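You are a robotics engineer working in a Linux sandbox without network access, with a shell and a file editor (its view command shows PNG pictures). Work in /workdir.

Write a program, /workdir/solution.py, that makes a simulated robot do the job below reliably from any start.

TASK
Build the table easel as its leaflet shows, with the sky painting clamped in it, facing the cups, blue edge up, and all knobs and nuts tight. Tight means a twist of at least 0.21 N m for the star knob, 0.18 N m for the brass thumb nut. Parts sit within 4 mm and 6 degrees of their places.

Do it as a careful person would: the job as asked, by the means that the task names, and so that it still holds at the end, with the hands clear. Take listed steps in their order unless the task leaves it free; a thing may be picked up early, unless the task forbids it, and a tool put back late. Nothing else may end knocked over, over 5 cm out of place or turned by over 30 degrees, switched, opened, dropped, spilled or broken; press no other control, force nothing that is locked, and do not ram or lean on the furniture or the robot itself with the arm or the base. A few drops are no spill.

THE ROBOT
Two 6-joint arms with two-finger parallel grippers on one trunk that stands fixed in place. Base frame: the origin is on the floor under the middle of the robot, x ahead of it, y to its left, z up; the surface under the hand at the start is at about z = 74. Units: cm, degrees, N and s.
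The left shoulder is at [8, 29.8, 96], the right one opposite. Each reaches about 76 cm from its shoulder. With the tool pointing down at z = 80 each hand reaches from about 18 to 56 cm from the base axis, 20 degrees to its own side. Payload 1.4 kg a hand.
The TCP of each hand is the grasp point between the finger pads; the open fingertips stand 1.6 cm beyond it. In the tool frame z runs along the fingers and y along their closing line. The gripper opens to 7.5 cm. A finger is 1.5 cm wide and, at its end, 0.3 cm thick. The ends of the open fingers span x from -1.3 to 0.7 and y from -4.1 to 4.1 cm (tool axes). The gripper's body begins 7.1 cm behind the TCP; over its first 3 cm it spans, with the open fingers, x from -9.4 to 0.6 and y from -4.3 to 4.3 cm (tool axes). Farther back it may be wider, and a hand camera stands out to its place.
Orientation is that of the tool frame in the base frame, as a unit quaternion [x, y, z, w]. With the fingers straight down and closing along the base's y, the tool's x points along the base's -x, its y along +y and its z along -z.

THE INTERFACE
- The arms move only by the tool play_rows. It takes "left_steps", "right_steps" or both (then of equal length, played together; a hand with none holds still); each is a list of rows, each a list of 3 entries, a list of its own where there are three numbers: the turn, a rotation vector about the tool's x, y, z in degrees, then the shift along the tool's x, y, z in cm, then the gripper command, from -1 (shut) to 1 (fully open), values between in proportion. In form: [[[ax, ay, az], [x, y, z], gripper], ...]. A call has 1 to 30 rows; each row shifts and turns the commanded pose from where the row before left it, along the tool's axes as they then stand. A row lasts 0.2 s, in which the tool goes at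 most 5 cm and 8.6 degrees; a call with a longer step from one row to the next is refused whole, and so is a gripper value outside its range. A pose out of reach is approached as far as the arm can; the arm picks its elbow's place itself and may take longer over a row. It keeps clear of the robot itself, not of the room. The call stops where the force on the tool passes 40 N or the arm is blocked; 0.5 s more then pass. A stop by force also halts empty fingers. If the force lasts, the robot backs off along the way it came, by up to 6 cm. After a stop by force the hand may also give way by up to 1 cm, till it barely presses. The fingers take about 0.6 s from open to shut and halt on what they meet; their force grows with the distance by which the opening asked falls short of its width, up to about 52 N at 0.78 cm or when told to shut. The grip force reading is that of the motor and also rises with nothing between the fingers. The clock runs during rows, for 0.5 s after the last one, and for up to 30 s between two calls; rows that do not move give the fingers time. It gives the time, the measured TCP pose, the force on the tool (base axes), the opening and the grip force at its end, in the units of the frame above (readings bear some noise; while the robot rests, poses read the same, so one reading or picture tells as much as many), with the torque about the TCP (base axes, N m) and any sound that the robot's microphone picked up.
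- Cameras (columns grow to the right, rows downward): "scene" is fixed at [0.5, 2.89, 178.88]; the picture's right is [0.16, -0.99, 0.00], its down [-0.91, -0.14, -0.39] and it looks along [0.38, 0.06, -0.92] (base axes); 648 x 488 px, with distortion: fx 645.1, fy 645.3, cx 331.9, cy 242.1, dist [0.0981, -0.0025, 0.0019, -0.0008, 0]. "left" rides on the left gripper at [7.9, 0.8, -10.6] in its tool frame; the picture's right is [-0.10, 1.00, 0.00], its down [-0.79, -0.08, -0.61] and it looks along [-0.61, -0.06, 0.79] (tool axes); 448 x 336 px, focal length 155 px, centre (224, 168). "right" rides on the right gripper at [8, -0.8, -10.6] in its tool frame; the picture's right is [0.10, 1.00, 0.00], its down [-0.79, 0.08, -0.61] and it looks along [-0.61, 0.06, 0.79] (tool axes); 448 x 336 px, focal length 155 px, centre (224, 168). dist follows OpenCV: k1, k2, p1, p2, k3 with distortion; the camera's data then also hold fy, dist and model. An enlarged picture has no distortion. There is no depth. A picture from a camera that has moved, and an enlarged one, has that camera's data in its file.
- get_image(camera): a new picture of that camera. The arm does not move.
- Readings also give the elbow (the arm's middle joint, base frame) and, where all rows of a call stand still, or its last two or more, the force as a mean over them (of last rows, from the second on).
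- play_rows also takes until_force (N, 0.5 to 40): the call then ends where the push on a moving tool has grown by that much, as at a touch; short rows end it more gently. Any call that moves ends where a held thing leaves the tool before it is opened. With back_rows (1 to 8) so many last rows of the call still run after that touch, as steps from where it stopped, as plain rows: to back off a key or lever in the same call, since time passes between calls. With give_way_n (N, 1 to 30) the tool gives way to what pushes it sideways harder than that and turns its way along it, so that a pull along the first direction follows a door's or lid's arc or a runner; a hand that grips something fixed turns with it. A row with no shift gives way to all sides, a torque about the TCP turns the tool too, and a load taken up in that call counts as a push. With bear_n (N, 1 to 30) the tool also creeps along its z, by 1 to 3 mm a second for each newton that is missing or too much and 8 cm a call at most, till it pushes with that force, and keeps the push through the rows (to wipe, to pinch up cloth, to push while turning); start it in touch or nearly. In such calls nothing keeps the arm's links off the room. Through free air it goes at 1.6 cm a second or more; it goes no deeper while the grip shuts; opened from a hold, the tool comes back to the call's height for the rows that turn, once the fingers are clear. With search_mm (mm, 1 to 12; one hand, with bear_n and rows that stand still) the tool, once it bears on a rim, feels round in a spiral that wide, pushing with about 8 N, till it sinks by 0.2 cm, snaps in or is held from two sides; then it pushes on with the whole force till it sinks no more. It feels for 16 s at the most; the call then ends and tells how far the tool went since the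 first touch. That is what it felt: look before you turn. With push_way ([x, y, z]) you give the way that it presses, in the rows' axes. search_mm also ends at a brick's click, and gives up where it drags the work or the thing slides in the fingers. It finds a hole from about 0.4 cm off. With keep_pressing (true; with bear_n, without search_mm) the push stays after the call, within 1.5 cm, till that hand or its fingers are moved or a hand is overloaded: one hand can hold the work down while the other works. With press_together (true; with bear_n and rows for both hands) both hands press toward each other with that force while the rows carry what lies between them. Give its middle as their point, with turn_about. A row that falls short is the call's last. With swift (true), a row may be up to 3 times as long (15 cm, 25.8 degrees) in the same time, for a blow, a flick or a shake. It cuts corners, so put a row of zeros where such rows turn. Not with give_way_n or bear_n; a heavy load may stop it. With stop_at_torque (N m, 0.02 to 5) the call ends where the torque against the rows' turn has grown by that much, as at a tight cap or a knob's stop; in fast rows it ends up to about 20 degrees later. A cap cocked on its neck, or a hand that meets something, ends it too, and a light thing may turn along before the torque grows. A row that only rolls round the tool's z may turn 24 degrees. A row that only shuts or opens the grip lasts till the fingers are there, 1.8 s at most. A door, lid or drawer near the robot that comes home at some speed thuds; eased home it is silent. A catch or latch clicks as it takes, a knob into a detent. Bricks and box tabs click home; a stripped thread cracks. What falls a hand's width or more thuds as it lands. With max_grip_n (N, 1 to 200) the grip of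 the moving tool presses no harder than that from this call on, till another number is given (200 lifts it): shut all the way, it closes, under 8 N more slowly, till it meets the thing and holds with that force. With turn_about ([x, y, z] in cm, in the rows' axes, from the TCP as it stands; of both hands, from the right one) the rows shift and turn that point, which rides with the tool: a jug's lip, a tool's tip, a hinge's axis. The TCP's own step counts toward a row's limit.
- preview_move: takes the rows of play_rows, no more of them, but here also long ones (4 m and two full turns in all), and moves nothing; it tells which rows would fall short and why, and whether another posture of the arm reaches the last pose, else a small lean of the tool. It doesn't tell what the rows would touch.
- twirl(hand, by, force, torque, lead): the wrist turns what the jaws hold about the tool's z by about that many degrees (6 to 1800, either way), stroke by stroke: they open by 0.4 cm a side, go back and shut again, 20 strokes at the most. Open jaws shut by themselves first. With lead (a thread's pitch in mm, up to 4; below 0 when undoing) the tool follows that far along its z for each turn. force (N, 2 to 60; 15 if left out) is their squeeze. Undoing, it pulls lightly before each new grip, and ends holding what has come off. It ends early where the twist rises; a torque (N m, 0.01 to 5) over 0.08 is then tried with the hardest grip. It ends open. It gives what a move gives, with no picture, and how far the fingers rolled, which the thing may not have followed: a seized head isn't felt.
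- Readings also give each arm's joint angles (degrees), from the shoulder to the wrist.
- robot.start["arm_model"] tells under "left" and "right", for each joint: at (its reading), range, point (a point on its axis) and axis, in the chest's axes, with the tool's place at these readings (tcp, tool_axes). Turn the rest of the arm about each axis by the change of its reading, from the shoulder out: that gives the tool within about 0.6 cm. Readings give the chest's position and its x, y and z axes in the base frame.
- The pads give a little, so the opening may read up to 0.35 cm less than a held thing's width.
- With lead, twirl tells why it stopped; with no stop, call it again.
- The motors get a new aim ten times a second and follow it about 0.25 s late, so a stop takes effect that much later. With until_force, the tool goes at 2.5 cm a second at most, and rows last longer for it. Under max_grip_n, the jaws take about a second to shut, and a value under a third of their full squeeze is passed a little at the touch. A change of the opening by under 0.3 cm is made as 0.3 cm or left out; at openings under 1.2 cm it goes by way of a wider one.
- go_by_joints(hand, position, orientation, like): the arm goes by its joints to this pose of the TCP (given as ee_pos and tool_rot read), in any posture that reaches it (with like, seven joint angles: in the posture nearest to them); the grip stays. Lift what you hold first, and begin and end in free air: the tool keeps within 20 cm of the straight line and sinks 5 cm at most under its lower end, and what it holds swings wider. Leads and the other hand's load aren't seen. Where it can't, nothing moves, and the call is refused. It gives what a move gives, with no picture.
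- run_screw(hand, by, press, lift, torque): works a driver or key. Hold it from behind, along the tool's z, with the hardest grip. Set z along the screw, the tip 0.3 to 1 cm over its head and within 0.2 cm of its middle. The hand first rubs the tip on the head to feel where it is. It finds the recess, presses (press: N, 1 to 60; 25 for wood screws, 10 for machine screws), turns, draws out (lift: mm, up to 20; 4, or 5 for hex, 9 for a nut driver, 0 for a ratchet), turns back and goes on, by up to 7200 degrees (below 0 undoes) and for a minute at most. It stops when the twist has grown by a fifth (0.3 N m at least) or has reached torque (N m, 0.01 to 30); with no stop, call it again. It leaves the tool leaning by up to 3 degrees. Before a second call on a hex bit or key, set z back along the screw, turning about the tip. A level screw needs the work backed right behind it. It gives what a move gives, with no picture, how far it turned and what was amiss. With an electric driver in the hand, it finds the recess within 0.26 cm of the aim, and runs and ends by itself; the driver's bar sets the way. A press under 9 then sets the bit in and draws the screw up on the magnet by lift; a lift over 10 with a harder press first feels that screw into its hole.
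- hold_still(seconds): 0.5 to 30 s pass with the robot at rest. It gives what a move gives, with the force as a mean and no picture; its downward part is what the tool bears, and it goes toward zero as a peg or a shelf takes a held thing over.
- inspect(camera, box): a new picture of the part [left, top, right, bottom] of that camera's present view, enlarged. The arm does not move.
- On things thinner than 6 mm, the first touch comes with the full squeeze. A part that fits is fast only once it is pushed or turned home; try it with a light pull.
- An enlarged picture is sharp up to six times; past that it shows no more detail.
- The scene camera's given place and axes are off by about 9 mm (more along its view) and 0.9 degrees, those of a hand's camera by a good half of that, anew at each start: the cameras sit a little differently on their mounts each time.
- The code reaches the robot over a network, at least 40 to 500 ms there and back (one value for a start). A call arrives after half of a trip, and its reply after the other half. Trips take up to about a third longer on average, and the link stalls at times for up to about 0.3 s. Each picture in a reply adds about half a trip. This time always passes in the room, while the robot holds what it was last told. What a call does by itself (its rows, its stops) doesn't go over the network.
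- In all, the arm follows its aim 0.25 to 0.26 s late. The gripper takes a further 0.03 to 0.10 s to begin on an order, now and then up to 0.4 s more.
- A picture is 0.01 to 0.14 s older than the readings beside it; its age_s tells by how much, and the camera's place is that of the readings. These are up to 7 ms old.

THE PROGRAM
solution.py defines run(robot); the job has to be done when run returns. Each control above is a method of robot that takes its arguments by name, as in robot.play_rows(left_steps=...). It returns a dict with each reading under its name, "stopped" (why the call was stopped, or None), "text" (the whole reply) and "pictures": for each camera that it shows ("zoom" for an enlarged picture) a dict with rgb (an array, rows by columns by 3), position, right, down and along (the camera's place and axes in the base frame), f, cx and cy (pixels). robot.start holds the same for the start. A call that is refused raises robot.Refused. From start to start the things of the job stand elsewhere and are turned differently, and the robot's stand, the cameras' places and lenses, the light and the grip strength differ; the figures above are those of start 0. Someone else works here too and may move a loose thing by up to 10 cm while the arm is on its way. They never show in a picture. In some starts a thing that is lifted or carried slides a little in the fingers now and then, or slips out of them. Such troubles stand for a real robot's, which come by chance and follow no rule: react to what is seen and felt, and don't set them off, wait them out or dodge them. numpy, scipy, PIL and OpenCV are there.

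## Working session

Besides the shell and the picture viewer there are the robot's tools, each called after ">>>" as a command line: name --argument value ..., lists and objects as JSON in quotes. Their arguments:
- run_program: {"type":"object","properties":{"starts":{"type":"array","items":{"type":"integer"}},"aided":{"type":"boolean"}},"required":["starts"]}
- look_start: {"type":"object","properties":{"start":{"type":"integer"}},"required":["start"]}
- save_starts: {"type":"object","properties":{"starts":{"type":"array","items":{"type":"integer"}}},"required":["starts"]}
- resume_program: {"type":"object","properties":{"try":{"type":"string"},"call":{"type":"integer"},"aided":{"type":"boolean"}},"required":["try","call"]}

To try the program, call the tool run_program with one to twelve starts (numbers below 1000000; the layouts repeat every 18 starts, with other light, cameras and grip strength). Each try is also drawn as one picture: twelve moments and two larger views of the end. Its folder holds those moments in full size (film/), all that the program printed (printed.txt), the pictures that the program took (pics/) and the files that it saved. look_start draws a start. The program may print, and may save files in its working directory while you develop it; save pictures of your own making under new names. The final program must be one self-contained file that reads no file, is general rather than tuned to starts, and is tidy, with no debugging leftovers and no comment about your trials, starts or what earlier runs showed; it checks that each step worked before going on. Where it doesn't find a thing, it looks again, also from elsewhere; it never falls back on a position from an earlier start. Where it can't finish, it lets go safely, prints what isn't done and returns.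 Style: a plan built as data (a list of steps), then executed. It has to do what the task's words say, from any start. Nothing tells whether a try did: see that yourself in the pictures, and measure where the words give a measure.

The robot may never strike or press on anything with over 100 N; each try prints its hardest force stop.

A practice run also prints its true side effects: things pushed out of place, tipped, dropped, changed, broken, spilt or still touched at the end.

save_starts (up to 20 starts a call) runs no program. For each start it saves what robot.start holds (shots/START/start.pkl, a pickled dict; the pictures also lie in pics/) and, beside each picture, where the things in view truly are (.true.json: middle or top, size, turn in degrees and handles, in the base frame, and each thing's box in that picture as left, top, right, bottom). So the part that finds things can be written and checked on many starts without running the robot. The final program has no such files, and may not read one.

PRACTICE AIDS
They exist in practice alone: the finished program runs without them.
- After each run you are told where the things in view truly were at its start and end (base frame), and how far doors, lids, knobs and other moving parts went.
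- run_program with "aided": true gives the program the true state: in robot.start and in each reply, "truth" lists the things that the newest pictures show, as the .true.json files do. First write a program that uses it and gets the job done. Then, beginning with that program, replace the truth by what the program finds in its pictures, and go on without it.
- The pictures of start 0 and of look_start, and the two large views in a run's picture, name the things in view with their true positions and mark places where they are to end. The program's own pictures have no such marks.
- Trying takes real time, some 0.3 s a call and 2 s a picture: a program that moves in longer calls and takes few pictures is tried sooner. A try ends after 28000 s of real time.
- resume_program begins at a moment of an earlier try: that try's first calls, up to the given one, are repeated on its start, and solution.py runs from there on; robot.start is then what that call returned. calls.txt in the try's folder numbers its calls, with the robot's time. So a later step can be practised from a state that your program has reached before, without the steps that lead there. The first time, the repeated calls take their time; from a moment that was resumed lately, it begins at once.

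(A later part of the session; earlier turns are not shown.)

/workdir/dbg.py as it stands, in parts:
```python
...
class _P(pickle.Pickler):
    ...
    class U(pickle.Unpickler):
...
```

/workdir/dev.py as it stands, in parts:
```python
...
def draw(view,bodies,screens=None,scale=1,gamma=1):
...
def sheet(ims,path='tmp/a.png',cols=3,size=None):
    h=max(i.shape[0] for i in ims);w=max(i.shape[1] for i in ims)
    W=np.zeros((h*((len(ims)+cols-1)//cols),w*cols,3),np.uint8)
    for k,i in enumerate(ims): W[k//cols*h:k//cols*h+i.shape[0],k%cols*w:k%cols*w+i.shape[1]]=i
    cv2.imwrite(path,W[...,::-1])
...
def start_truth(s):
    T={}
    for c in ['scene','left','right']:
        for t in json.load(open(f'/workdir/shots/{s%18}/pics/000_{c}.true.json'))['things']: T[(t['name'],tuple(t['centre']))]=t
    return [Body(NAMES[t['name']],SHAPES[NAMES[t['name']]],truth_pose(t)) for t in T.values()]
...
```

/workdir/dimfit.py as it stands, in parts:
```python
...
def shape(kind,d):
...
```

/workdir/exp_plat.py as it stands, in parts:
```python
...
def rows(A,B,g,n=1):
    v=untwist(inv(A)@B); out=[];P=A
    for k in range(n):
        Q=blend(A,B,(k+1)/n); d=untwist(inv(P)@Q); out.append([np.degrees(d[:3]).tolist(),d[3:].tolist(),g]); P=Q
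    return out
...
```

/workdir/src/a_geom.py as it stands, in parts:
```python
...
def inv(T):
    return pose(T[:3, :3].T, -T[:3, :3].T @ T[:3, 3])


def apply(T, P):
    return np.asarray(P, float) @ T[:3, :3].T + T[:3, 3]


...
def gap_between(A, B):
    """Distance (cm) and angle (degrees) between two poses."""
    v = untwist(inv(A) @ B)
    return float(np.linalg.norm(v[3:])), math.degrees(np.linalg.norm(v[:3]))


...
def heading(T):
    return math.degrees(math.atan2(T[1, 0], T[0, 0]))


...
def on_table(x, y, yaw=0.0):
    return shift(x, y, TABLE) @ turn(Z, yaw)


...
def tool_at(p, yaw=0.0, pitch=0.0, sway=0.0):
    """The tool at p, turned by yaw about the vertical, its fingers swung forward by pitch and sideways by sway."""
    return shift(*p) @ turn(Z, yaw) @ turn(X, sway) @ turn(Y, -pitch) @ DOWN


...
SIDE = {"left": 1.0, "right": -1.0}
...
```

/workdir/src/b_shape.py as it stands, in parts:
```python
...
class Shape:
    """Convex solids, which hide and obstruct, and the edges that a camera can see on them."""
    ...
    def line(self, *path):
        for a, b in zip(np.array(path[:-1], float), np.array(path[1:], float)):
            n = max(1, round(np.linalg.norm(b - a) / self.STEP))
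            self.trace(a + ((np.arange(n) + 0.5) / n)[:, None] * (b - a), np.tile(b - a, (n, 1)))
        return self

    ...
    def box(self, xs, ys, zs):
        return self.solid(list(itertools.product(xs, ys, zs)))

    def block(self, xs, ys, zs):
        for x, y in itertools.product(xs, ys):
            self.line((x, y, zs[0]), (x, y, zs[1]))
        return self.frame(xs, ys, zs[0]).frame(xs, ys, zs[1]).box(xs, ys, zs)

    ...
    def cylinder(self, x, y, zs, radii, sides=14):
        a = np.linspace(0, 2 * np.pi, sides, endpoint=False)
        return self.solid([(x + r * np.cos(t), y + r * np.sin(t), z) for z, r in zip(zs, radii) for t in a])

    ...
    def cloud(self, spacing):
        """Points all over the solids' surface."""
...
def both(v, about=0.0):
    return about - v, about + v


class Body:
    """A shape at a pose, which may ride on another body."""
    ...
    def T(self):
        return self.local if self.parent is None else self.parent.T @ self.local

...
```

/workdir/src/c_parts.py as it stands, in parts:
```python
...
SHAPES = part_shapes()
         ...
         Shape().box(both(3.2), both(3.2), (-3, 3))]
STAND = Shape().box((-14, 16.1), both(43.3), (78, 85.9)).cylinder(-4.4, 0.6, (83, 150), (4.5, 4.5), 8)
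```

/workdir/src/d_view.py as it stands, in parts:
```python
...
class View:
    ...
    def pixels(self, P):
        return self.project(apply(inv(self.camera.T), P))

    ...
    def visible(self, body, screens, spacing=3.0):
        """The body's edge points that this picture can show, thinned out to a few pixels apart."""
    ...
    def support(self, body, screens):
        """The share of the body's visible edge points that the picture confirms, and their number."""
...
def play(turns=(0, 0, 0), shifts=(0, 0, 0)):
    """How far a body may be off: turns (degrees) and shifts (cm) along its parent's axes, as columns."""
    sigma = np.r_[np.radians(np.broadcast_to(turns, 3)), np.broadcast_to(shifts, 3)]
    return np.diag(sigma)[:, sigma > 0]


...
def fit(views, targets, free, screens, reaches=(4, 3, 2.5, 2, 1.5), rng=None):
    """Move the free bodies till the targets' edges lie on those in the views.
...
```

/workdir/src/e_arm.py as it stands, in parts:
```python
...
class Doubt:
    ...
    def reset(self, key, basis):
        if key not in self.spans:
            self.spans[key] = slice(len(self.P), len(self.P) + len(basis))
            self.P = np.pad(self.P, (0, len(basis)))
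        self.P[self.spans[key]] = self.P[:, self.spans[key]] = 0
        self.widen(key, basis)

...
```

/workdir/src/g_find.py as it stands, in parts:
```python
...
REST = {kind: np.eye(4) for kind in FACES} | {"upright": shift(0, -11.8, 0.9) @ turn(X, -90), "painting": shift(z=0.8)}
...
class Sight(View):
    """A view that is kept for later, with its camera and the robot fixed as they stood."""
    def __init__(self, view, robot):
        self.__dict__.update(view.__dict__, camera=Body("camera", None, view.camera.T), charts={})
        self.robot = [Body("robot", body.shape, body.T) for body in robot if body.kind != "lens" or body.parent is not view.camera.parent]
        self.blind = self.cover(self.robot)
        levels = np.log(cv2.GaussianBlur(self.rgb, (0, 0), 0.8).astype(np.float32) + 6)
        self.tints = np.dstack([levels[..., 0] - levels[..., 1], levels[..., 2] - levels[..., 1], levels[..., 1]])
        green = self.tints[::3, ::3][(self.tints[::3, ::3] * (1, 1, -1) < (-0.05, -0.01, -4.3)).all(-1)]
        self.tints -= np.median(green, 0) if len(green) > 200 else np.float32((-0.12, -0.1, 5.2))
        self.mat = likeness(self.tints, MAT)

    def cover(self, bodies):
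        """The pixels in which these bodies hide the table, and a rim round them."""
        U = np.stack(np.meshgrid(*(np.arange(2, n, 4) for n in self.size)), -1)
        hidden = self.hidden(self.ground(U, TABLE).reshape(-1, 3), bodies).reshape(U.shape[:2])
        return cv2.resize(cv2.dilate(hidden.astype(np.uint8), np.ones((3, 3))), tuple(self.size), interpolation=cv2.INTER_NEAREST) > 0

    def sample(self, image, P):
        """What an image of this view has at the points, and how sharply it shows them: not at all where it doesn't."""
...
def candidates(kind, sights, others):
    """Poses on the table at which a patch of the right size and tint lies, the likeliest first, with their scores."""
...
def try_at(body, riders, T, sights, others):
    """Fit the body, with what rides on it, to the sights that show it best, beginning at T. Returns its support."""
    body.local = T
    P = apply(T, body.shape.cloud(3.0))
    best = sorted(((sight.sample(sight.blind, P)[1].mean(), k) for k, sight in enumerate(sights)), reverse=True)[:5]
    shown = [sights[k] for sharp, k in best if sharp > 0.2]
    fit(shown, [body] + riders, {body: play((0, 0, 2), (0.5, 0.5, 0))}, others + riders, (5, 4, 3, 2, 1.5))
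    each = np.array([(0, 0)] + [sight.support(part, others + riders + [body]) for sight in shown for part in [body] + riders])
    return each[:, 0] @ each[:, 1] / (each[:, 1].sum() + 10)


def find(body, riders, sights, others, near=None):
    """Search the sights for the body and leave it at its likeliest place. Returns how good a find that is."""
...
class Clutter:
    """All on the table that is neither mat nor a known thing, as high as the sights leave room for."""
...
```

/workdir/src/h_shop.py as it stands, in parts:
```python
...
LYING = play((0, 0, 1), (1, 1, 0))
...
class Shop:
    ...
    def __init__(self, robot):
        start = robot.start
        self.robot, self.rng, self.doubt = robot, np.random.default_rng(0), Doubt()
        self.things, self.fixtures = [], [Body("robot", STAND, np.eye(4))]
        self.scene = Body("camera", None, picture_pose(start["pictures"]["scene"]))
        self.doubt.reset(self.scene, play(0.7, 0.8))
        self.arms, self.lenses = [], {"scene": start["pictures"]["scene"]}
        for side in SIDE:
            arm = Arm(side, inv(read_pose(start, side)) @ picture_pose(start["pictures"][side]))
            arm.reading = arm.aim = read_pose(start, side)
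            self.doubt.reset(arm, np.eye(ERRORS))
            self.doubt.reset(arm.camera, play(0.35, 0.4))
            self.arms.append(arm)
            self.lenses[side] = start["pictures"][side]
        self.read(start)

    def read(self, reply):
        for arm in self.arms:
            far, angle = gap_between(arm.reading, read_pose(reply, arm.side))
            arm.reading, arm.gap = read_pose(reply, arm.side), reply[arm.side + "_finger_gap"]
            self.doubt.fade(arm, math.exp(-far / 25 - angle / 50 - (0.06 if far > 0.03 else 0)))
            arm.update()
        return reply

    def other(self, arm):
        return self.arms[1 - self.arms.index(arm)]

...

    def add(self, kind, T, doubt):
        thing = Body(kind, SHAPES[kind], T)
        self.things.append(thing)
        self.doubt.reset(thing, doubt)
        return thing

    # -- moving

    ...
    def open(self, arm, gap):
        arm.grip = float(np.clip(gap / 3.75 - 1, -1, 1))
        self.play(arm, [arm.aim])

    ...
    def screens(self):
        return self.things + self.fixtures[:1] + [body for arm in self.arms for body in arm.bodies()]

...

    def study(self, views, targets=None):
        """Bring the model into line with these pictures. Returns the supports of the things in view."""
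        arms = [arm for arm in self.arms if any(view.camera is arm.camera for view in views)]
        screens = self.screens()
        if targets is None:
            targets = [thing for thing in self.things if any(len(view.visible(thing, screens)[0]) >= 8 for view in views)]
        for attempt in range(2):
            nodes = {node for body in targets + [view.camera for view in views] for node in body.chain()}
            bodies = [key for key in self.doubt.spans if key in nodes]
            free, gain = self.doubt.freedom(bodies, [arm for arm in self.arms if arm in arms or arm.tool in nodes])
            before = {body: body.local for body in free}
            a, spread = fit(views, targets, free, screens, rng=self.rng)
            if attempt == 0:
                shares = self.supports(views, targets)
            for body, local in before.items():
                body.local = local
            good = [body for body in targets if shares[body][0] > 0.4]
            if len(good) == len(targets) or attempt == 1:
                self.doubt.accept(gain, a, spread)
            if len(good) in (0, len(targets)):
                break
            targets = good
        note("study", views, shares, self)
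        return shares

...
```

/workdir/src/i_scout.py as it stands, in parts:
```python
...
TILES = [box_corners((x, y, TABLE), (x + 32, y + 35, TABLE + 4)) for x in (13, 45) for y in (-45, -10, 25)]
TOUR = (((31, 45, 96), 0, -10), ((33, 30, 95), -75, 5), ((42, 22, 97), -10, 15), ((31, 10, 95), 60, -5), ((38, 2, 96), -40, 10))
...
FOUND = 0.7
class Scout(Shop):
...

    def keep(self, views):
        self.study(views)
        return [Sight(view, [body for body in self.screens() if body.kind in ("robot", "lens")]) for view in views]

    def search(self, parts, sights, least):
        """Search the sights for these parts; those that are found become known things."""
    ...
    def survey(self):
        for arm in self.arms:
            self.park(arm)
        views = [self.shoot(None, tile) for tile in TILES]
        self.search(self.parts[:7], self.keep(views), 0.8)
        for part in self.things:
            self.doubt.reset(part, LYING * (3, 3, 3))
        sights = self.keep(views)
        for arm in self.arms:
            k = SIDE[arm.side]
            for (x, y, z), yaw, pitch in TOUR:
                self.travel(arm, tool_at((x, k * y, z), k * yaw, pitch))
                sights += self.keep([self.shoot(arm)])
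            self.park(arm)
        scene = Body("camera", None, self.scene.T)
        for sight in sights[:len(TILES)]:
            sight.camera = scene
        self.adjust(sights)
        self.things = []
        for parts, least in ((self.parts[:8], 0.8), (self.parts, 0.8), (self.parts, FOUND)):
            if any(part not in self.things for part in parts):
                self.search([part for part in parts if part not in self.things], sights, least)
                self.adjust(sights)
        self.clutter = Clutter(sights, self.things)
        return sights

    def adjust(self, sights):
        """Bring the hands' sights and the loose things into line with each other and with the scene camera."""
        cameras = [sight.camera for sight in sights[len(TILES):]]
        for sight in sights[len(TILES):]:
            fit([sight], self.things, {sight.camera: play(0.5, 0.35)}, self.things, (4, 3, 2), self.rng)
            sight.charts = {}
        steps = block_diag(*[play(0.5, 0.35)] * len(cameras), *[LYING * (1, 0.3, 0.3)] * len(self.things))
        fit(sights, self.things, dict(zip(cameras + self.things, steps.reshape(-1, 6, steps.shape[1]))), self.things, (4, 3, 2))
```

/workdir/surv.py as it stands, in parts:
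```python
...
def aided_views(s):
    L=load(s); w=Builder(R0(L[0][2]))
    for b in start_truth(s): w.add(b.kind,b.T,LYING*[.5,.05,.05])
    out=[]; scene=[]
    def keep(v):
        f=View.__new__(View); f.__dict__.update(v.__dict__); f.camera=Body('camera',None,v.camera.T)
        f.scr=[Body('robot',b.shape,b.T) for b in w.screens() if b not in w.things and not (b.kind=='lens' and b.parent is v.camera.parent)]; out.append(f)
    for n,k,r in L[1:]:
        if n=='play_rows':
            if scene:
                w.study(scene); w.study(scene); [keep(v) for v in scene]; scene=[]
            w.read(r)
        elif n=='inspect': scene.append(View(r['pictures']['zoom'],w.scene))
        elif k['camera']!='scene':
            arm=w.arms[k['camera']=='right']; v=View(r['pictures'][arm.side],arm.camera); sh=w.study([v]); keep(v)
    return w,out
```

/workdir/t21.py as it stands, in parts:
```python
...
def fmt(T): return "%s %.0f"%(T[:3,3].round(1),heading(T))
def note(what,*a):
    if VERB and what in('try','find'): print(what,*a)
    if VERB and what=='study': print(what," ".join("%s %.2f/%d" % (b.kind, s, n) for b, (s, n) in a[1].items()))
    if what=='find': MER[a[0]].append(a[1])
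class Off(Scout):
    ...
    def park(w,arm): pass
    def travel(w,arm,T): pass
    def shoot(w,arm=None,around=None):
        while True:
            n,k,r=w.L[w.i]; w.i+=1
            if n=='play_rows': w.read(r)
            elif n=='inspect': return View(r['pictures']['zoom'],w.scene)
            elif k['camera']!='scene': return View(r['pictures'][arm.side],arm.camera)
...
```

View /workdir/tmp/a.png

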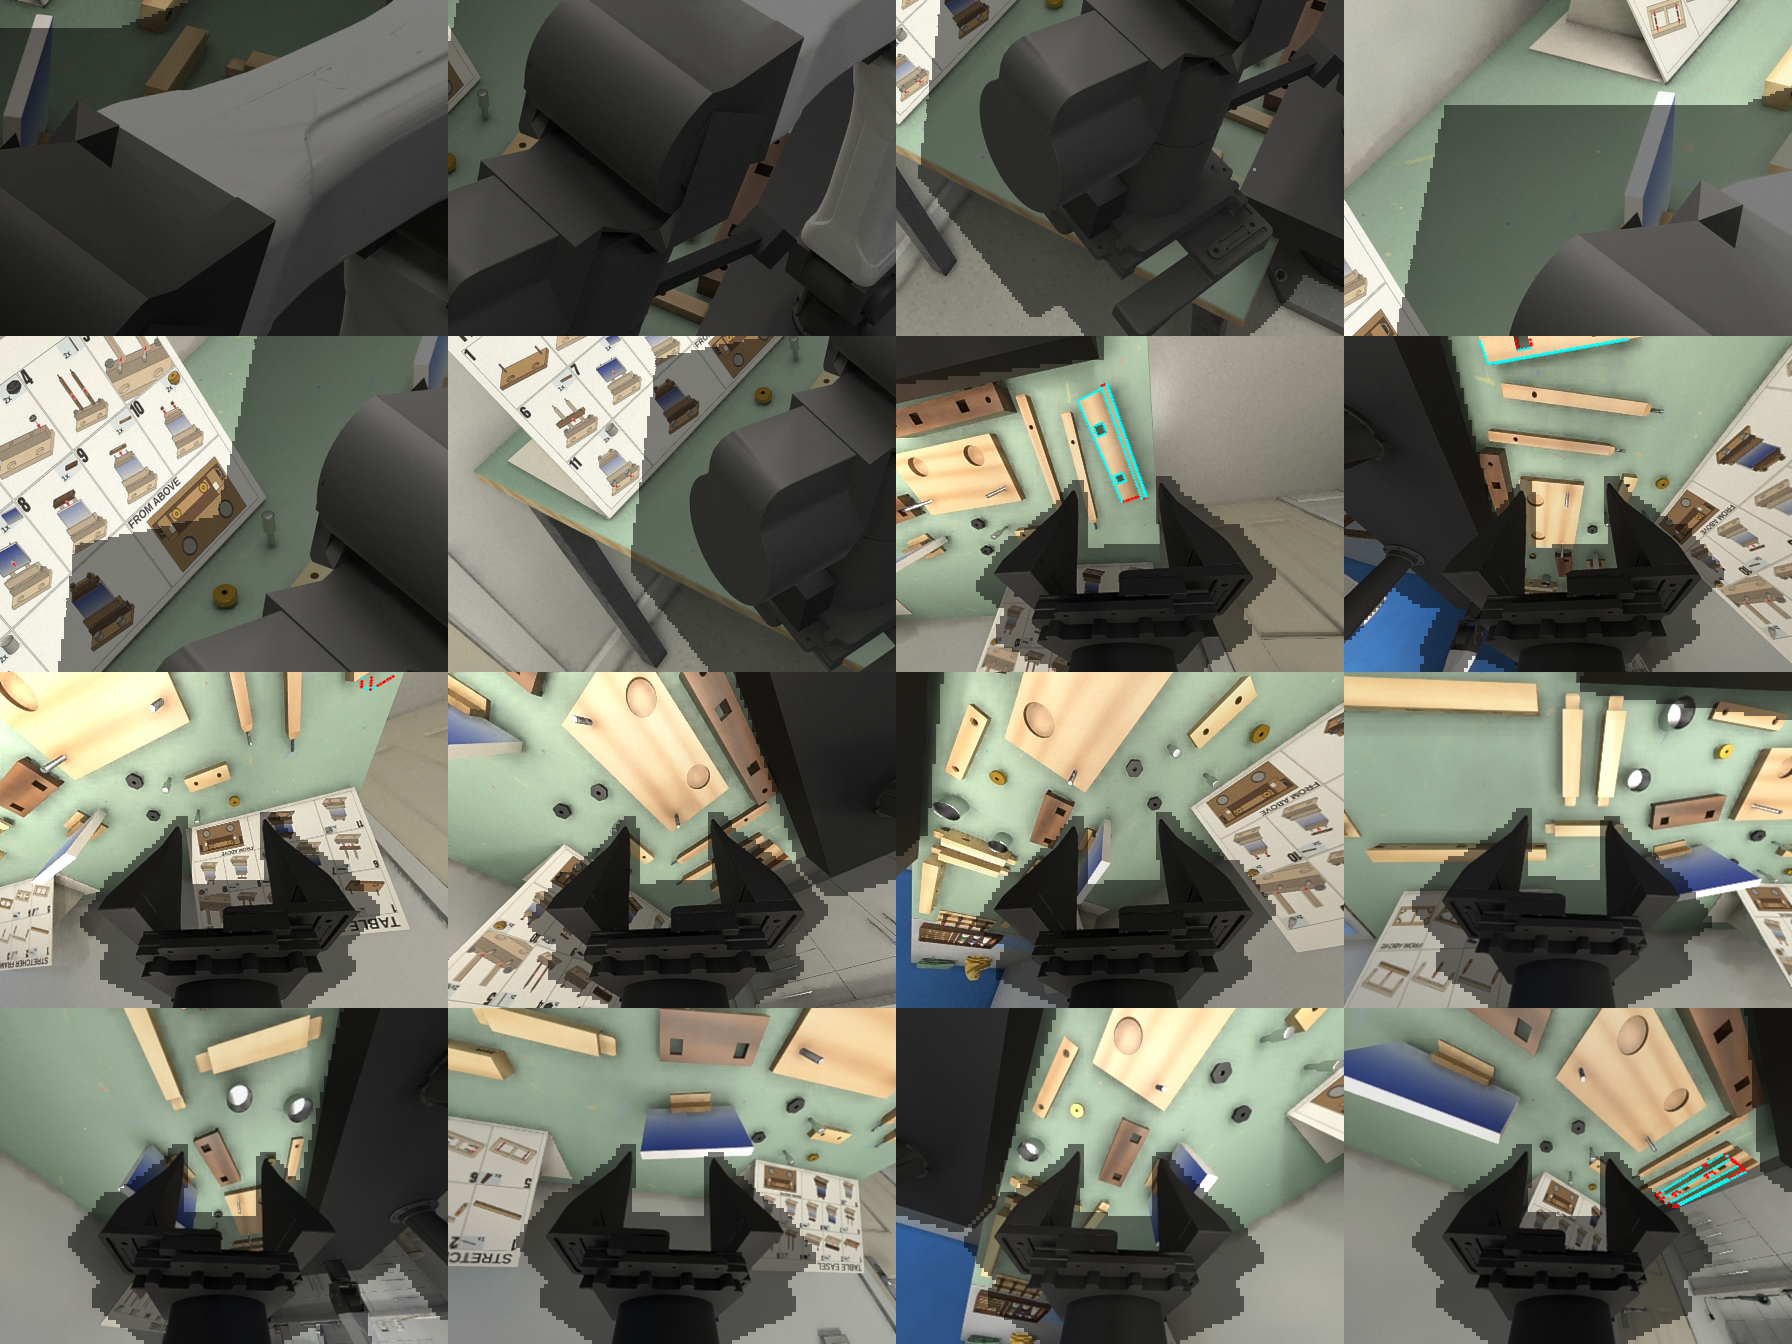

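```bash
cd /workdir; cat > t22.py <<'E'
exec(open('/workdir/surv.py').read())
ims=[]
for s in (38,40,43,49):
    w,V=aided_views(s)
    b=Body('x',Shape().block((-14,16.1),both(43.3),(78,85.9)),np.eye(4))
    for k in (1,6,7,9,11,12,14):
        v=V[k]
        if s in (38,43) and k in (1,6,7,9) or s==40 and k in (11,12,14,1): ims.append(cv2.resize(draw(v,[b],[b],gamma=.55),(560,420),interpolation=cv2.INTER_AREA))
sheet(ims,cols=4)
E
python t22.py
```

```text
(no output)
```

View /workdir/tmp/a.png

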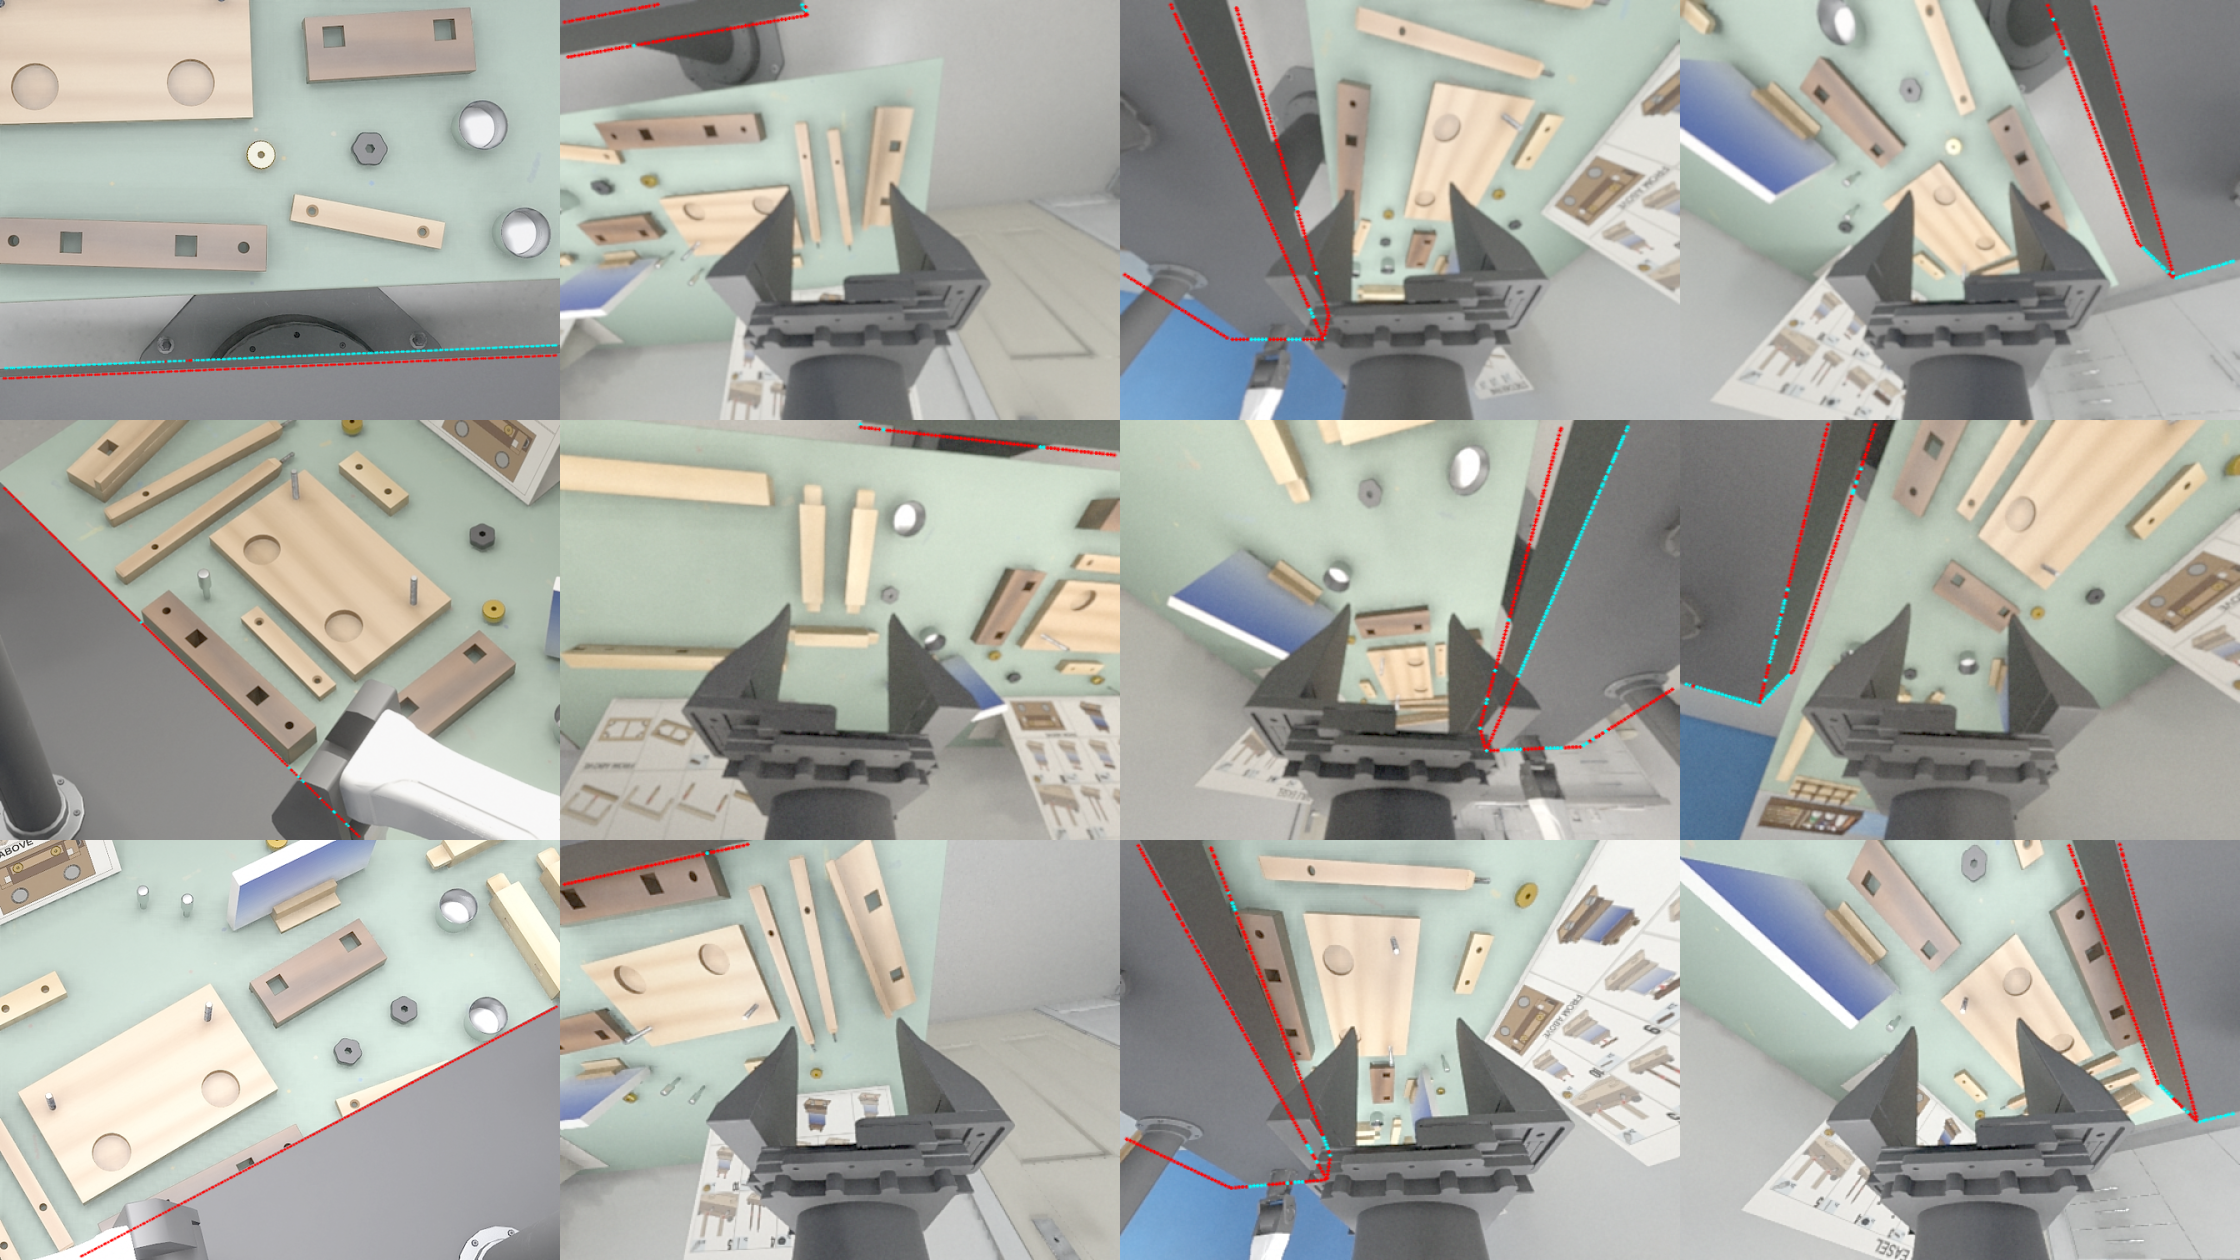

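```bash
cd /workdir; export OMP_NUM_THREADS=1; cat > t22.py <<'E'
exec(open('/workdir/surv.py').read())
for s in (38,40,43,49,52,46):
    w,V=aided_views(s); out=[]
    for z in (78,85.9):
        b=Body('x',Shape().line((16.1,-43,z),(16.1,43,z)),np.eye(4))
        for v in V: v.robot=[r for r in v.scr if r.shape is not STAND]
        fit(V if z>80 else V[6:],[b],{b:play((0,0,.5),(.5,0,.5))},[],(5,4,3,2,2)); out.append(b.T[:3,3])
    print(s,*out)
E
python t22.py
```

```text
Traceback (most recent call last):
  File "/workdir/t22.py", line 7, in <module>
    fit(V if z>80 else V[6:],[b],{b:play((0,0,.5),(.5,0,.5))},[],(5,4,3,2,2)); out.append(b.T[:3,3])
    ~~~^^^^^^^^^^^^^^^^^^^^^^^^^^^^^^^^^^^^^^^^^^^^^^^^^^^^^^^^^^^^^^^^^^^^^^
  File "/workdir/src/d_view.py", line 201, in fit
    seen = sight()
  File "/workdir/src/d_view.py", line 195, in sight
    seen = [(view, body, *view.visible(body, screens)) for view in views for body in targets]
                          ~~~~~~~~~~~~^^^^^^^^^^^^^^^
  File "/workdir/src/d_view.py", line 78, in visible
    keep = keep[~self.hidden(apply(T, P[keep]), [body] + [s for s in screens if s is not body] + self.robot, body)]
                 ~~~~~~~~~~~^^^^^^^^^^^^^^^^^^^^^^^^^^^^^^^^^^^^^^^^^^^^^^^^^^^^^^^^^^^^^^^^^^^^^^^^^^^^^^^^^^^^^^
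  File "/workdir/src/d_view.py", line 55, in hidden
    if Q[:, 2].max() < 0 or Q[:, 2].min() > 1 and ((V.min(0) > U.max(0) + 5) | (V.max(0) < U.min(0) - 5)).any():
       ~~~~~~~~~~~^^
ValueError: zero-size array to reduction operation maximum which has no identity
```

```bash
cd /workdir; export OMP_NUM_THREADS=1; sed -i 's/(16.1,43,z)),np.eye/(16.1,43,z)).box((0,1),(0,1),(0,1)),np.eye/' t22.py; python t22.py
```

```text
38 [0.11 0.   1.37] [ 0.12  0.   -0.21]
40 [0.16 0.   1.6 ] [ 0.17  0.   -0.12]
43 [0.17 0.   1.41] [ 0.18  0.   -0.06]
49 [0.19 0.   1.52] [ 0.16  0.   -0.14]
52 [0.17 0.   1.56] [ 0.13  0.   -0.11]
46 [0.16 0.   1.47] [0.28 0.   0.09]
```

```bash
cd /workdir; export OMP_NUM_THREADS=1; python - <<'E'
p='/workdir/src/c_parts.py'; s=open(p).read()
s=s.replace("STAND = Shape().box((-14, 16.1), both(43.3), (78, 85.9)).cylinder(-4.4, 0.6, (83, 150), (4.5, 4.5), 8)",
"STAND = Shape().box((-14, 16.25), both(43.3), (79.5, 85.8)).cylinder(-4.4, 0.6, (83, 150), (4.5, 4.5), 8)\nSTAND.line((16.25, -43, 79.5), (16.25, 43, 79.5)).line((8, -43.3, 85.8), (16.25, -43.3, 85.8), (16.25, 43.3, 85.8), (8, 43.3, 85.8))")
open(p,'w').write(s)
p='/workdir/src/h_shop.py'; s=open(p).read()
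s=s.replace('''        self.doubt.reset(self.scene, play(0.7, 0.8))
''','''        self.doubt.reset(self.scene, play(0.7, 0.8))
        self.doubt.reset(self.fixtures[0], play(0.1, 0.15))
''')
s=s.replace('''    def study(self, views, targets=None):
        """Bring the model into line with these pictures. Returns the supports of the things in view."""''','''    def study(self, views, marks=()):
        """Bring the model into line with these pictures. Returns the supports of the things in view."""''')
s=s.replace('''        if targets is None:
            targets = [thing for thing in self.things if any(len(view.visible(thing, screens)[0]) >= 8 for view in views)]
''','''        targets = [thing for thing in self.things + list(marks) if any(len(view.visible(thing, screens)[0]) >= 8 for view in views)]
''')
s=s.replace('''        note("study", views, shares, self)
''','''        for view in views:
            view.charts = {}
        note("study", views, shares, self)
''')
s=s.replace('''    def add(self, kind, T, doubt):
        thing = Body(kind, SHAPES[kind], T)
        self.things.append(thing)
        self.doubt.reset(thing, doubt)
        return thing

''','')
open(p,'w').write(s)
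p='/workdir/src/d_view.py'; s=open(p).read()
s=s.replace("[body] + [s for s in screens if s is not body] + self.robot, body)","[body] + [s for s in screens + self.robot if s is not body], body)")
open(p,'w').write(s)
p='/workdir/src/g_find.py'; s=open(p).read()
s=s.replace('''        self.robot = [Body("robot", body.shape, body.T) for body in robot if body.kind != "lens" or body.parent is not view.camera.parent]
''','''        self.robot = [body if body.shape is STAND else Body("robot", body.shape, body.T) for body in robot
                      if body.kind != "lens" or body.parent is not view.camera.parent]
''')
s=s.replace('''    fit(shown, [body] + riders, {body: play((0, 0, 2), (0.5, 0.5, 0))}, others + riders, (5, 4, 3, 2, 1.5))
''','''    alone = len(sights) == 1 or len({tuple(sight.camera.T[:3, 3]) for sight in sights}) == 1
    fit(shown, [body] + riders, {body: play((2 * alone, 2 * alone, 2), (0.5, 0.5, alone))}, others + riders, (5, 4, 3, 2, 1.5))
''').replace('''    return each[:, 0] @ each[:, 1] / (each[:, 1].sum() + 10)''','''    found = body.local @ inv(REST[body.kind])
    body.local = on_table(*(T @ inv(REST[body.kind]) if alone else found)[:2, 3], heading(found)) @ REST[body.kind]
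    return each[:, 0] @ each[:, 1] / (each[:, 1].sum() + 10)''').replace("len(sights) == 1 or len({","len({")
open(p,'w').write(s)
p='/workdir/src/i_scout.py'; s=open(p).read()
a=s.index('    def keep('); b=s.index('        scene = Body("camera"')
s=s[:a]+'''    def search(self, parts, sights, least, doubt):
        """Search the sights for those of the parts that are not known, and tell whether any was found."""
        known, failed = len(self.things), set()
        for part in parts:
            if part not in self.things and part.kind not in failed:
                merit = find(part, [], sights, self.things)
                note("find", part.kind, round(float(merit), 2), fmt(part.T))
                if merit < least:
                    failed.add(part.kind)
                else:
                    self.things.append(part)
                    self.doubt.reset(part, doubt)
        return len(self.things) > known

    def take_in(self, views):
        """Sights of these views, set right by the big parts, which are looked for on the way."""
        def kept():
            self.study(views, self.fixtures[:1])
            return [Sight(view, [body for body in self.screens() if body.kind in ("robot", "lens")]) for view in views]

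        sights = kept()
        return kept() if self.search(self.parts[:7], sights, 0.92, LYING * (3, 2, 2)) else sights

    def survey(self):
        for arm in self.arms:
            self.park(arm)
        sights = self.take_in([self.shoot(None, tile) for tile in TILES])
        for arm in self.arms:
            k = SIDE[arm.side]
            for (x, y, z), yaw, pitch in TOUR:
                self.travel(arm, tool_at((x, k * y, z), k * yaw, pitch))
                sights += self.take_in([self.shoot(arm)])
            self.park(arm)
'''+s[b:]
a=s.index('        scene = Body("camera"'); b=s.index('    def adjust')
s=s[:a]+'''        scene = Body("camera", None, self.scene.T)
        for sight in sights[:len(TILES)]:
            sight.camera = scene
        self.adjust(sights)
        self.things = []
        for parts, least in ((self.parts[:8], 0.8), (self.parts, 0.8), (self.parts, FOUND)):
            if self.search(parts, sights, least, LYING * (1, 0.4, 0.4)):
                self.adjust(sights)
        self.clutter = Clutter(sights, self.things)
        return sights

'''+'''    def adjust(self, sights):
        """Bring the sights and the loose things into line with each other."""
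        marks = self.things + self.fixtures[:1]
        for sight in sights[len(TILES):]:
            fit([sight], marks, {sight.camera: play(0.5, 0.35)}, marks, (4, 3, 2), self.rng)
            sight.charts = {}
        cameras = [sight.camera for sight in sights[len(TILES) - 1:]]
        steps = block_diag(*[play(0.5, 0.35)] * len(cameras), *[LYING * (1, 0.3, 0.3)] * len(self.things))
        fit(sights, marks, dict(zip(cameras + self.things, steps.reshape(-1, 6, steps.shape[1]))), marks, (4, 3, 2))
        for sight in sights:
            sight.blind = sight.cover(sight.robot)
'''
s=s.replace('''        for sight in sights:
            sight.blind = sight.cover(sight.robot)
''','')
open(p,'w').write(s)
p='/workdir/surv.py'; s=open(p).read()
s=s.replace("for b in start_truth(s): w.add(b.kind,b.T,LYING*[.5,.05,.05])","for b in start_truth(s): w.things.append(b); w.doubt.reset(b,LYING*[.5,.05,.05])")
open(p,'w').write(s)
E
cat > all21.sh <<'E'
export OMP_NUM_THREADS=1; cd /workdir; (python t21.py 36 37 38 39 40 41 42 43 44 > tmp/o1.txt 2>&1 &  python t21.py 45 46 47 48 49 50 51 52 53 > tmp/o2.txt 2>&1; wait); cat tmp/o1.txt tmp/o2.txt | cut -c1-260
E
bash all21.sh
```

```text
36 23s ['gauge [-0.1  0.1] -0.2 1.001', 'upright OFF 0.9 -0', 'cup MISSING'] ba 1.21 be 1.07 le 1.06 cl 1.10 up 0.86 ra 1.05 pa 0.96 cu 0.34 kn 0.90 nu 0.87 pe 0.93
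37 19s ['gauge [-0.4  0.1] 0.1 1.001'] ba 1.03 be 1.17 le 1.18 cl 1.14 up 0.98 ra 1.09 pa 1.06 cu 1.03 kn 0.99 nu 0.86 pe 0.87
38 20s ['gauge [ 0.1 -0. ] -0.0 1.004'] ba 1.08 be 1.03 le 1.09 cl 1.11 up 1.14 ra 1.21 pa 1.05 cu 0.97 kn 0.80 nu 0.78 pe 0.81
39 19s ['gauge [ 0.1 -0.1] 0.1 1.002', 'nut MISSING'] ba 1.03 be 1.10 le 1.08 cl 1.12 up 1.15 ra 1.22 pa 1.07 cu 0.90 kn 0.91 nu 0.44 pe 0.87
40 22s ['gauge [-0.   0.1] 0.1 1.001', 'nut MISSING'] ba 1.20 be 1.19 le 1.03 cl 1.17 up 1.07 ra 1.19 pa 0.93 cu 0.85 kn 0.75 nu 0.60 pe 0.85
41 23s ['gauge [-0.6  0.5] 0.0 1.002', 'nut MISSING'] ba 1.08 be 0.91 le 1.11 cl 1.01 up 1.19 ra 1.01 pa 0.82 cu 0.79 kn 0.77 nu 0.70 pe 0.79
42 24s ['gauge [ 0.1 -0.1] 0.0 1.002', 'ledge OFF 1.8 -180', 'nut MISSING'] ba 1.18 be 1.16 le 0.73 cl 1.07 up 1.13 ra 1.06 pa 1.15 cu 0.84 kn 0.86 nu 0.70 pe 0.76
43 21s ['gauge [ 0.3 -0.1] -0.0 1.003'] ba 1.15 be 1.09 le 1.05 cl 1.14 up 1.19 ra 1.03 pa 1.10 cu 1.07 kn 0.92 nu 0.81 pe 0.84
44 19s ['gauge [ 0.2 -0.3] -0.1 1.001'] ba 1.00 be 1.11 le 1.08 cl 1.19 up 1.19 ra 1.10 pa 0.85 cu 0.98 kn 0.96 nu 0.87 pe 0.91
45 18s ['gauge [-0.2  0.1] 0.0 1.001'] ba 1.21 be 1.07 le 1.14 cl 1.18 up 1.09 ra 1.08 pa 1.03 cu 0.98 kn 1.00 nu 0.81 pe 0.83
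46 18s ['gauge [-0.5 -0. ] -0.0 1.002'] ba 1.01 be 1.15 le 1.19 cl 1.13 up 1.04 ra 1.03 pa 1.08 cu 1.05 kn 1.05 nu 0.88 pe 0.91
47 22s ['gauge [-0.4  0. ] 0.1 1.000'] ba 1.10 be 1.12 le 1.10 cl 1.12 up 1.06 ra 1.12 pa 1.05 cu 0.98 kn 1.05 nu 0.86 pe 0.83
48 23s ['gauge [-0.2  0. ] -0.0 1.002', 'painting MISSING'] ba 1.18 be 1.17 le 0.98 cl 1.12 up 1.08 ra 1.17 pa 0.69 cu 0.87 kn 0.97 nu 0.99 pe 1.06
49 18s ['gauge [-0.1  0.2] -0.0 1.002'] ba 1.07 be 1.16 le 1.09 cl 1.19 up 1.21 ra 1.20 pa 0.99 cu 0.93 kn 1.01 nu 0.87 pe 0.85
50 22s ['gauge [ 0.2 -0.9] 0.0 1.000', 'painting OFF 0.7 4', 'peg OFF 1.3 0'] ba 1.07 be 1.01 le 1.06 cl 1.02 up 1.10 ra 1.07 pa 0.89 cu 0.75 kn 0.83 nu 0.99 pe 0.74
51 20s ['gauge [-0.1  3. ] -0.0 1.000', 'nut MISSING'] ba 1.21 be 1.12 le 1.08 cl 1.14 up 1.18 ra 1.14 pa 1.03 cu 0.90 kn 0.95 nu 0.60 pe 0.85
52 23s ['gauge [-0.   0.1] 0.1 1.001'] ba 1.19 be 1.10 le 1.10 cl 1.14 up 1.15 ra 1.13 pa 0.91 cu 0.99 kn 0.95 nu 0.75 pe 0.88
53 23s ['gauge [-0.1  0. ] -0.0 1.002'] ba 1.08 be 1.09 le 1.12 cl 1.19 up 1.20 ra 1.18 pa 1.00 cu 0.98 kn 0.93 nu 0.79 pe 0.75
```

```bash
cd /workdir; export OMP_NUM_THREADS=1; cat > t23.py <<'E'
import sys; cases=[c.split(':') for c in sys.argv[1:]]; sys.argv=sys.argv[:1]
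src=open('/workdir/t21.py').read(); exec(src[:src.index('ims=[]')]); rows=[]
for s,kind,*idx in cases:
    MER=collections.defaultdict(list); s=int(s); w=Off(s); sights=w.survey(); truth=start_truth(s)
    cand=[o for o in truth if o.kind==kind]; known=[b for b in w.things if b.kind==kind]
    o=max(cand,key=lambda o:min([gap_between(o.T,b.T)[0] for b in known] or [0]))
    others=[b for b in w.things if gap_between(b.T,o.T)[0]>3 or b.kind!=kind]; others=[b for b in others if not (b.kind==kind and len(cand)==1)]
    m=try_at(o,[],o.T,sights,others); print(s,kind,fmt(o.T),'%.2f'%m,[(round(float(c),2),fmt(T)) for c,T in candidates(kind,sights,others)[:3]])
    P=apply(o.T,o.shape.cloud(3.0)); best=sorted(((v.sample(v.blind,P)[1].mean(),k) for k,v in enumerate(sights)),reverse=True)[:6]
    for sh,k in best:
        v=sights[k]; U=v.pixels(P); c=(U.min(0)+U.max(0))/2; h=max(np.ptp(U,axis=0).max()*.65,14); z=min(6,110/h)
        im=draw(v,[o],others,scale=z) if sh>0 else np.zeros((9,9,3),np.uint8); im=cv2.getRectSubPix(im,(220,220),tuple(map(float,(c+.5)*z))); sp=v.support(o,others)
        cv2.putText(im,'%d #%d %.0f %.2f/%d'%(s,k,sh,*sp),(2,12),0,.45,(255,0,255)); rows.append(im)
sheet(rows,cols=6)
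E
python t23.py 36:cup 36:upright 39:nut 40:nut 42:ledge 48:painting
```

```text
36 cup [17.6 -2.1 74. ] -95 0.49 [(0.29, '[60.4 51.2 74. ] 0'), (0.27, '[ 59.6 -44.   74. ] 0'), (0.26, '[ 60.  -48.4  74. ] 0')]
36 upright [15.  32.  74.9] -88 0.92 [(0.64, '[28.  32.4 74. ] 93'), (0.47, '[ 40. -36.  74.] 0'), (0.32, '[ 40.4 -23.6  74. ] 177')]
39 nut [34.6 -1.5 74. ] -0 0.68 [(0.12, '[ 52.  -13.6  74. ] 0'), (0.11, '[52.4 -8.4 74. ] 0')]
40 nut [55.8 21.9 74. ] 21 0.77 [(0.38, '[55.6 21.6 74. ] 0'), (0.15, '[17.2  1.2 74. ] 0'), (0.14, '[ 54.  -27.6  74. ] 0')]
42 ledge [43.  40.7 74. ] -176 0.93 [(0.45, '[43.2 39.2 74. ] 3'), (0.32, '[37.2 38.8 74. ] 3'), (0.32, '[ 29.6 -44.4  74. ] 3')]
48 painting [ 48.8 -12.6  74.8] -92 0.85 [(0.42, '[48.8 -9.2 74. ] 90'), (0.38, '[56.4 42.4 74. ] 87'), (0.34, '[56.8 49.2 74. ] 87')]
```

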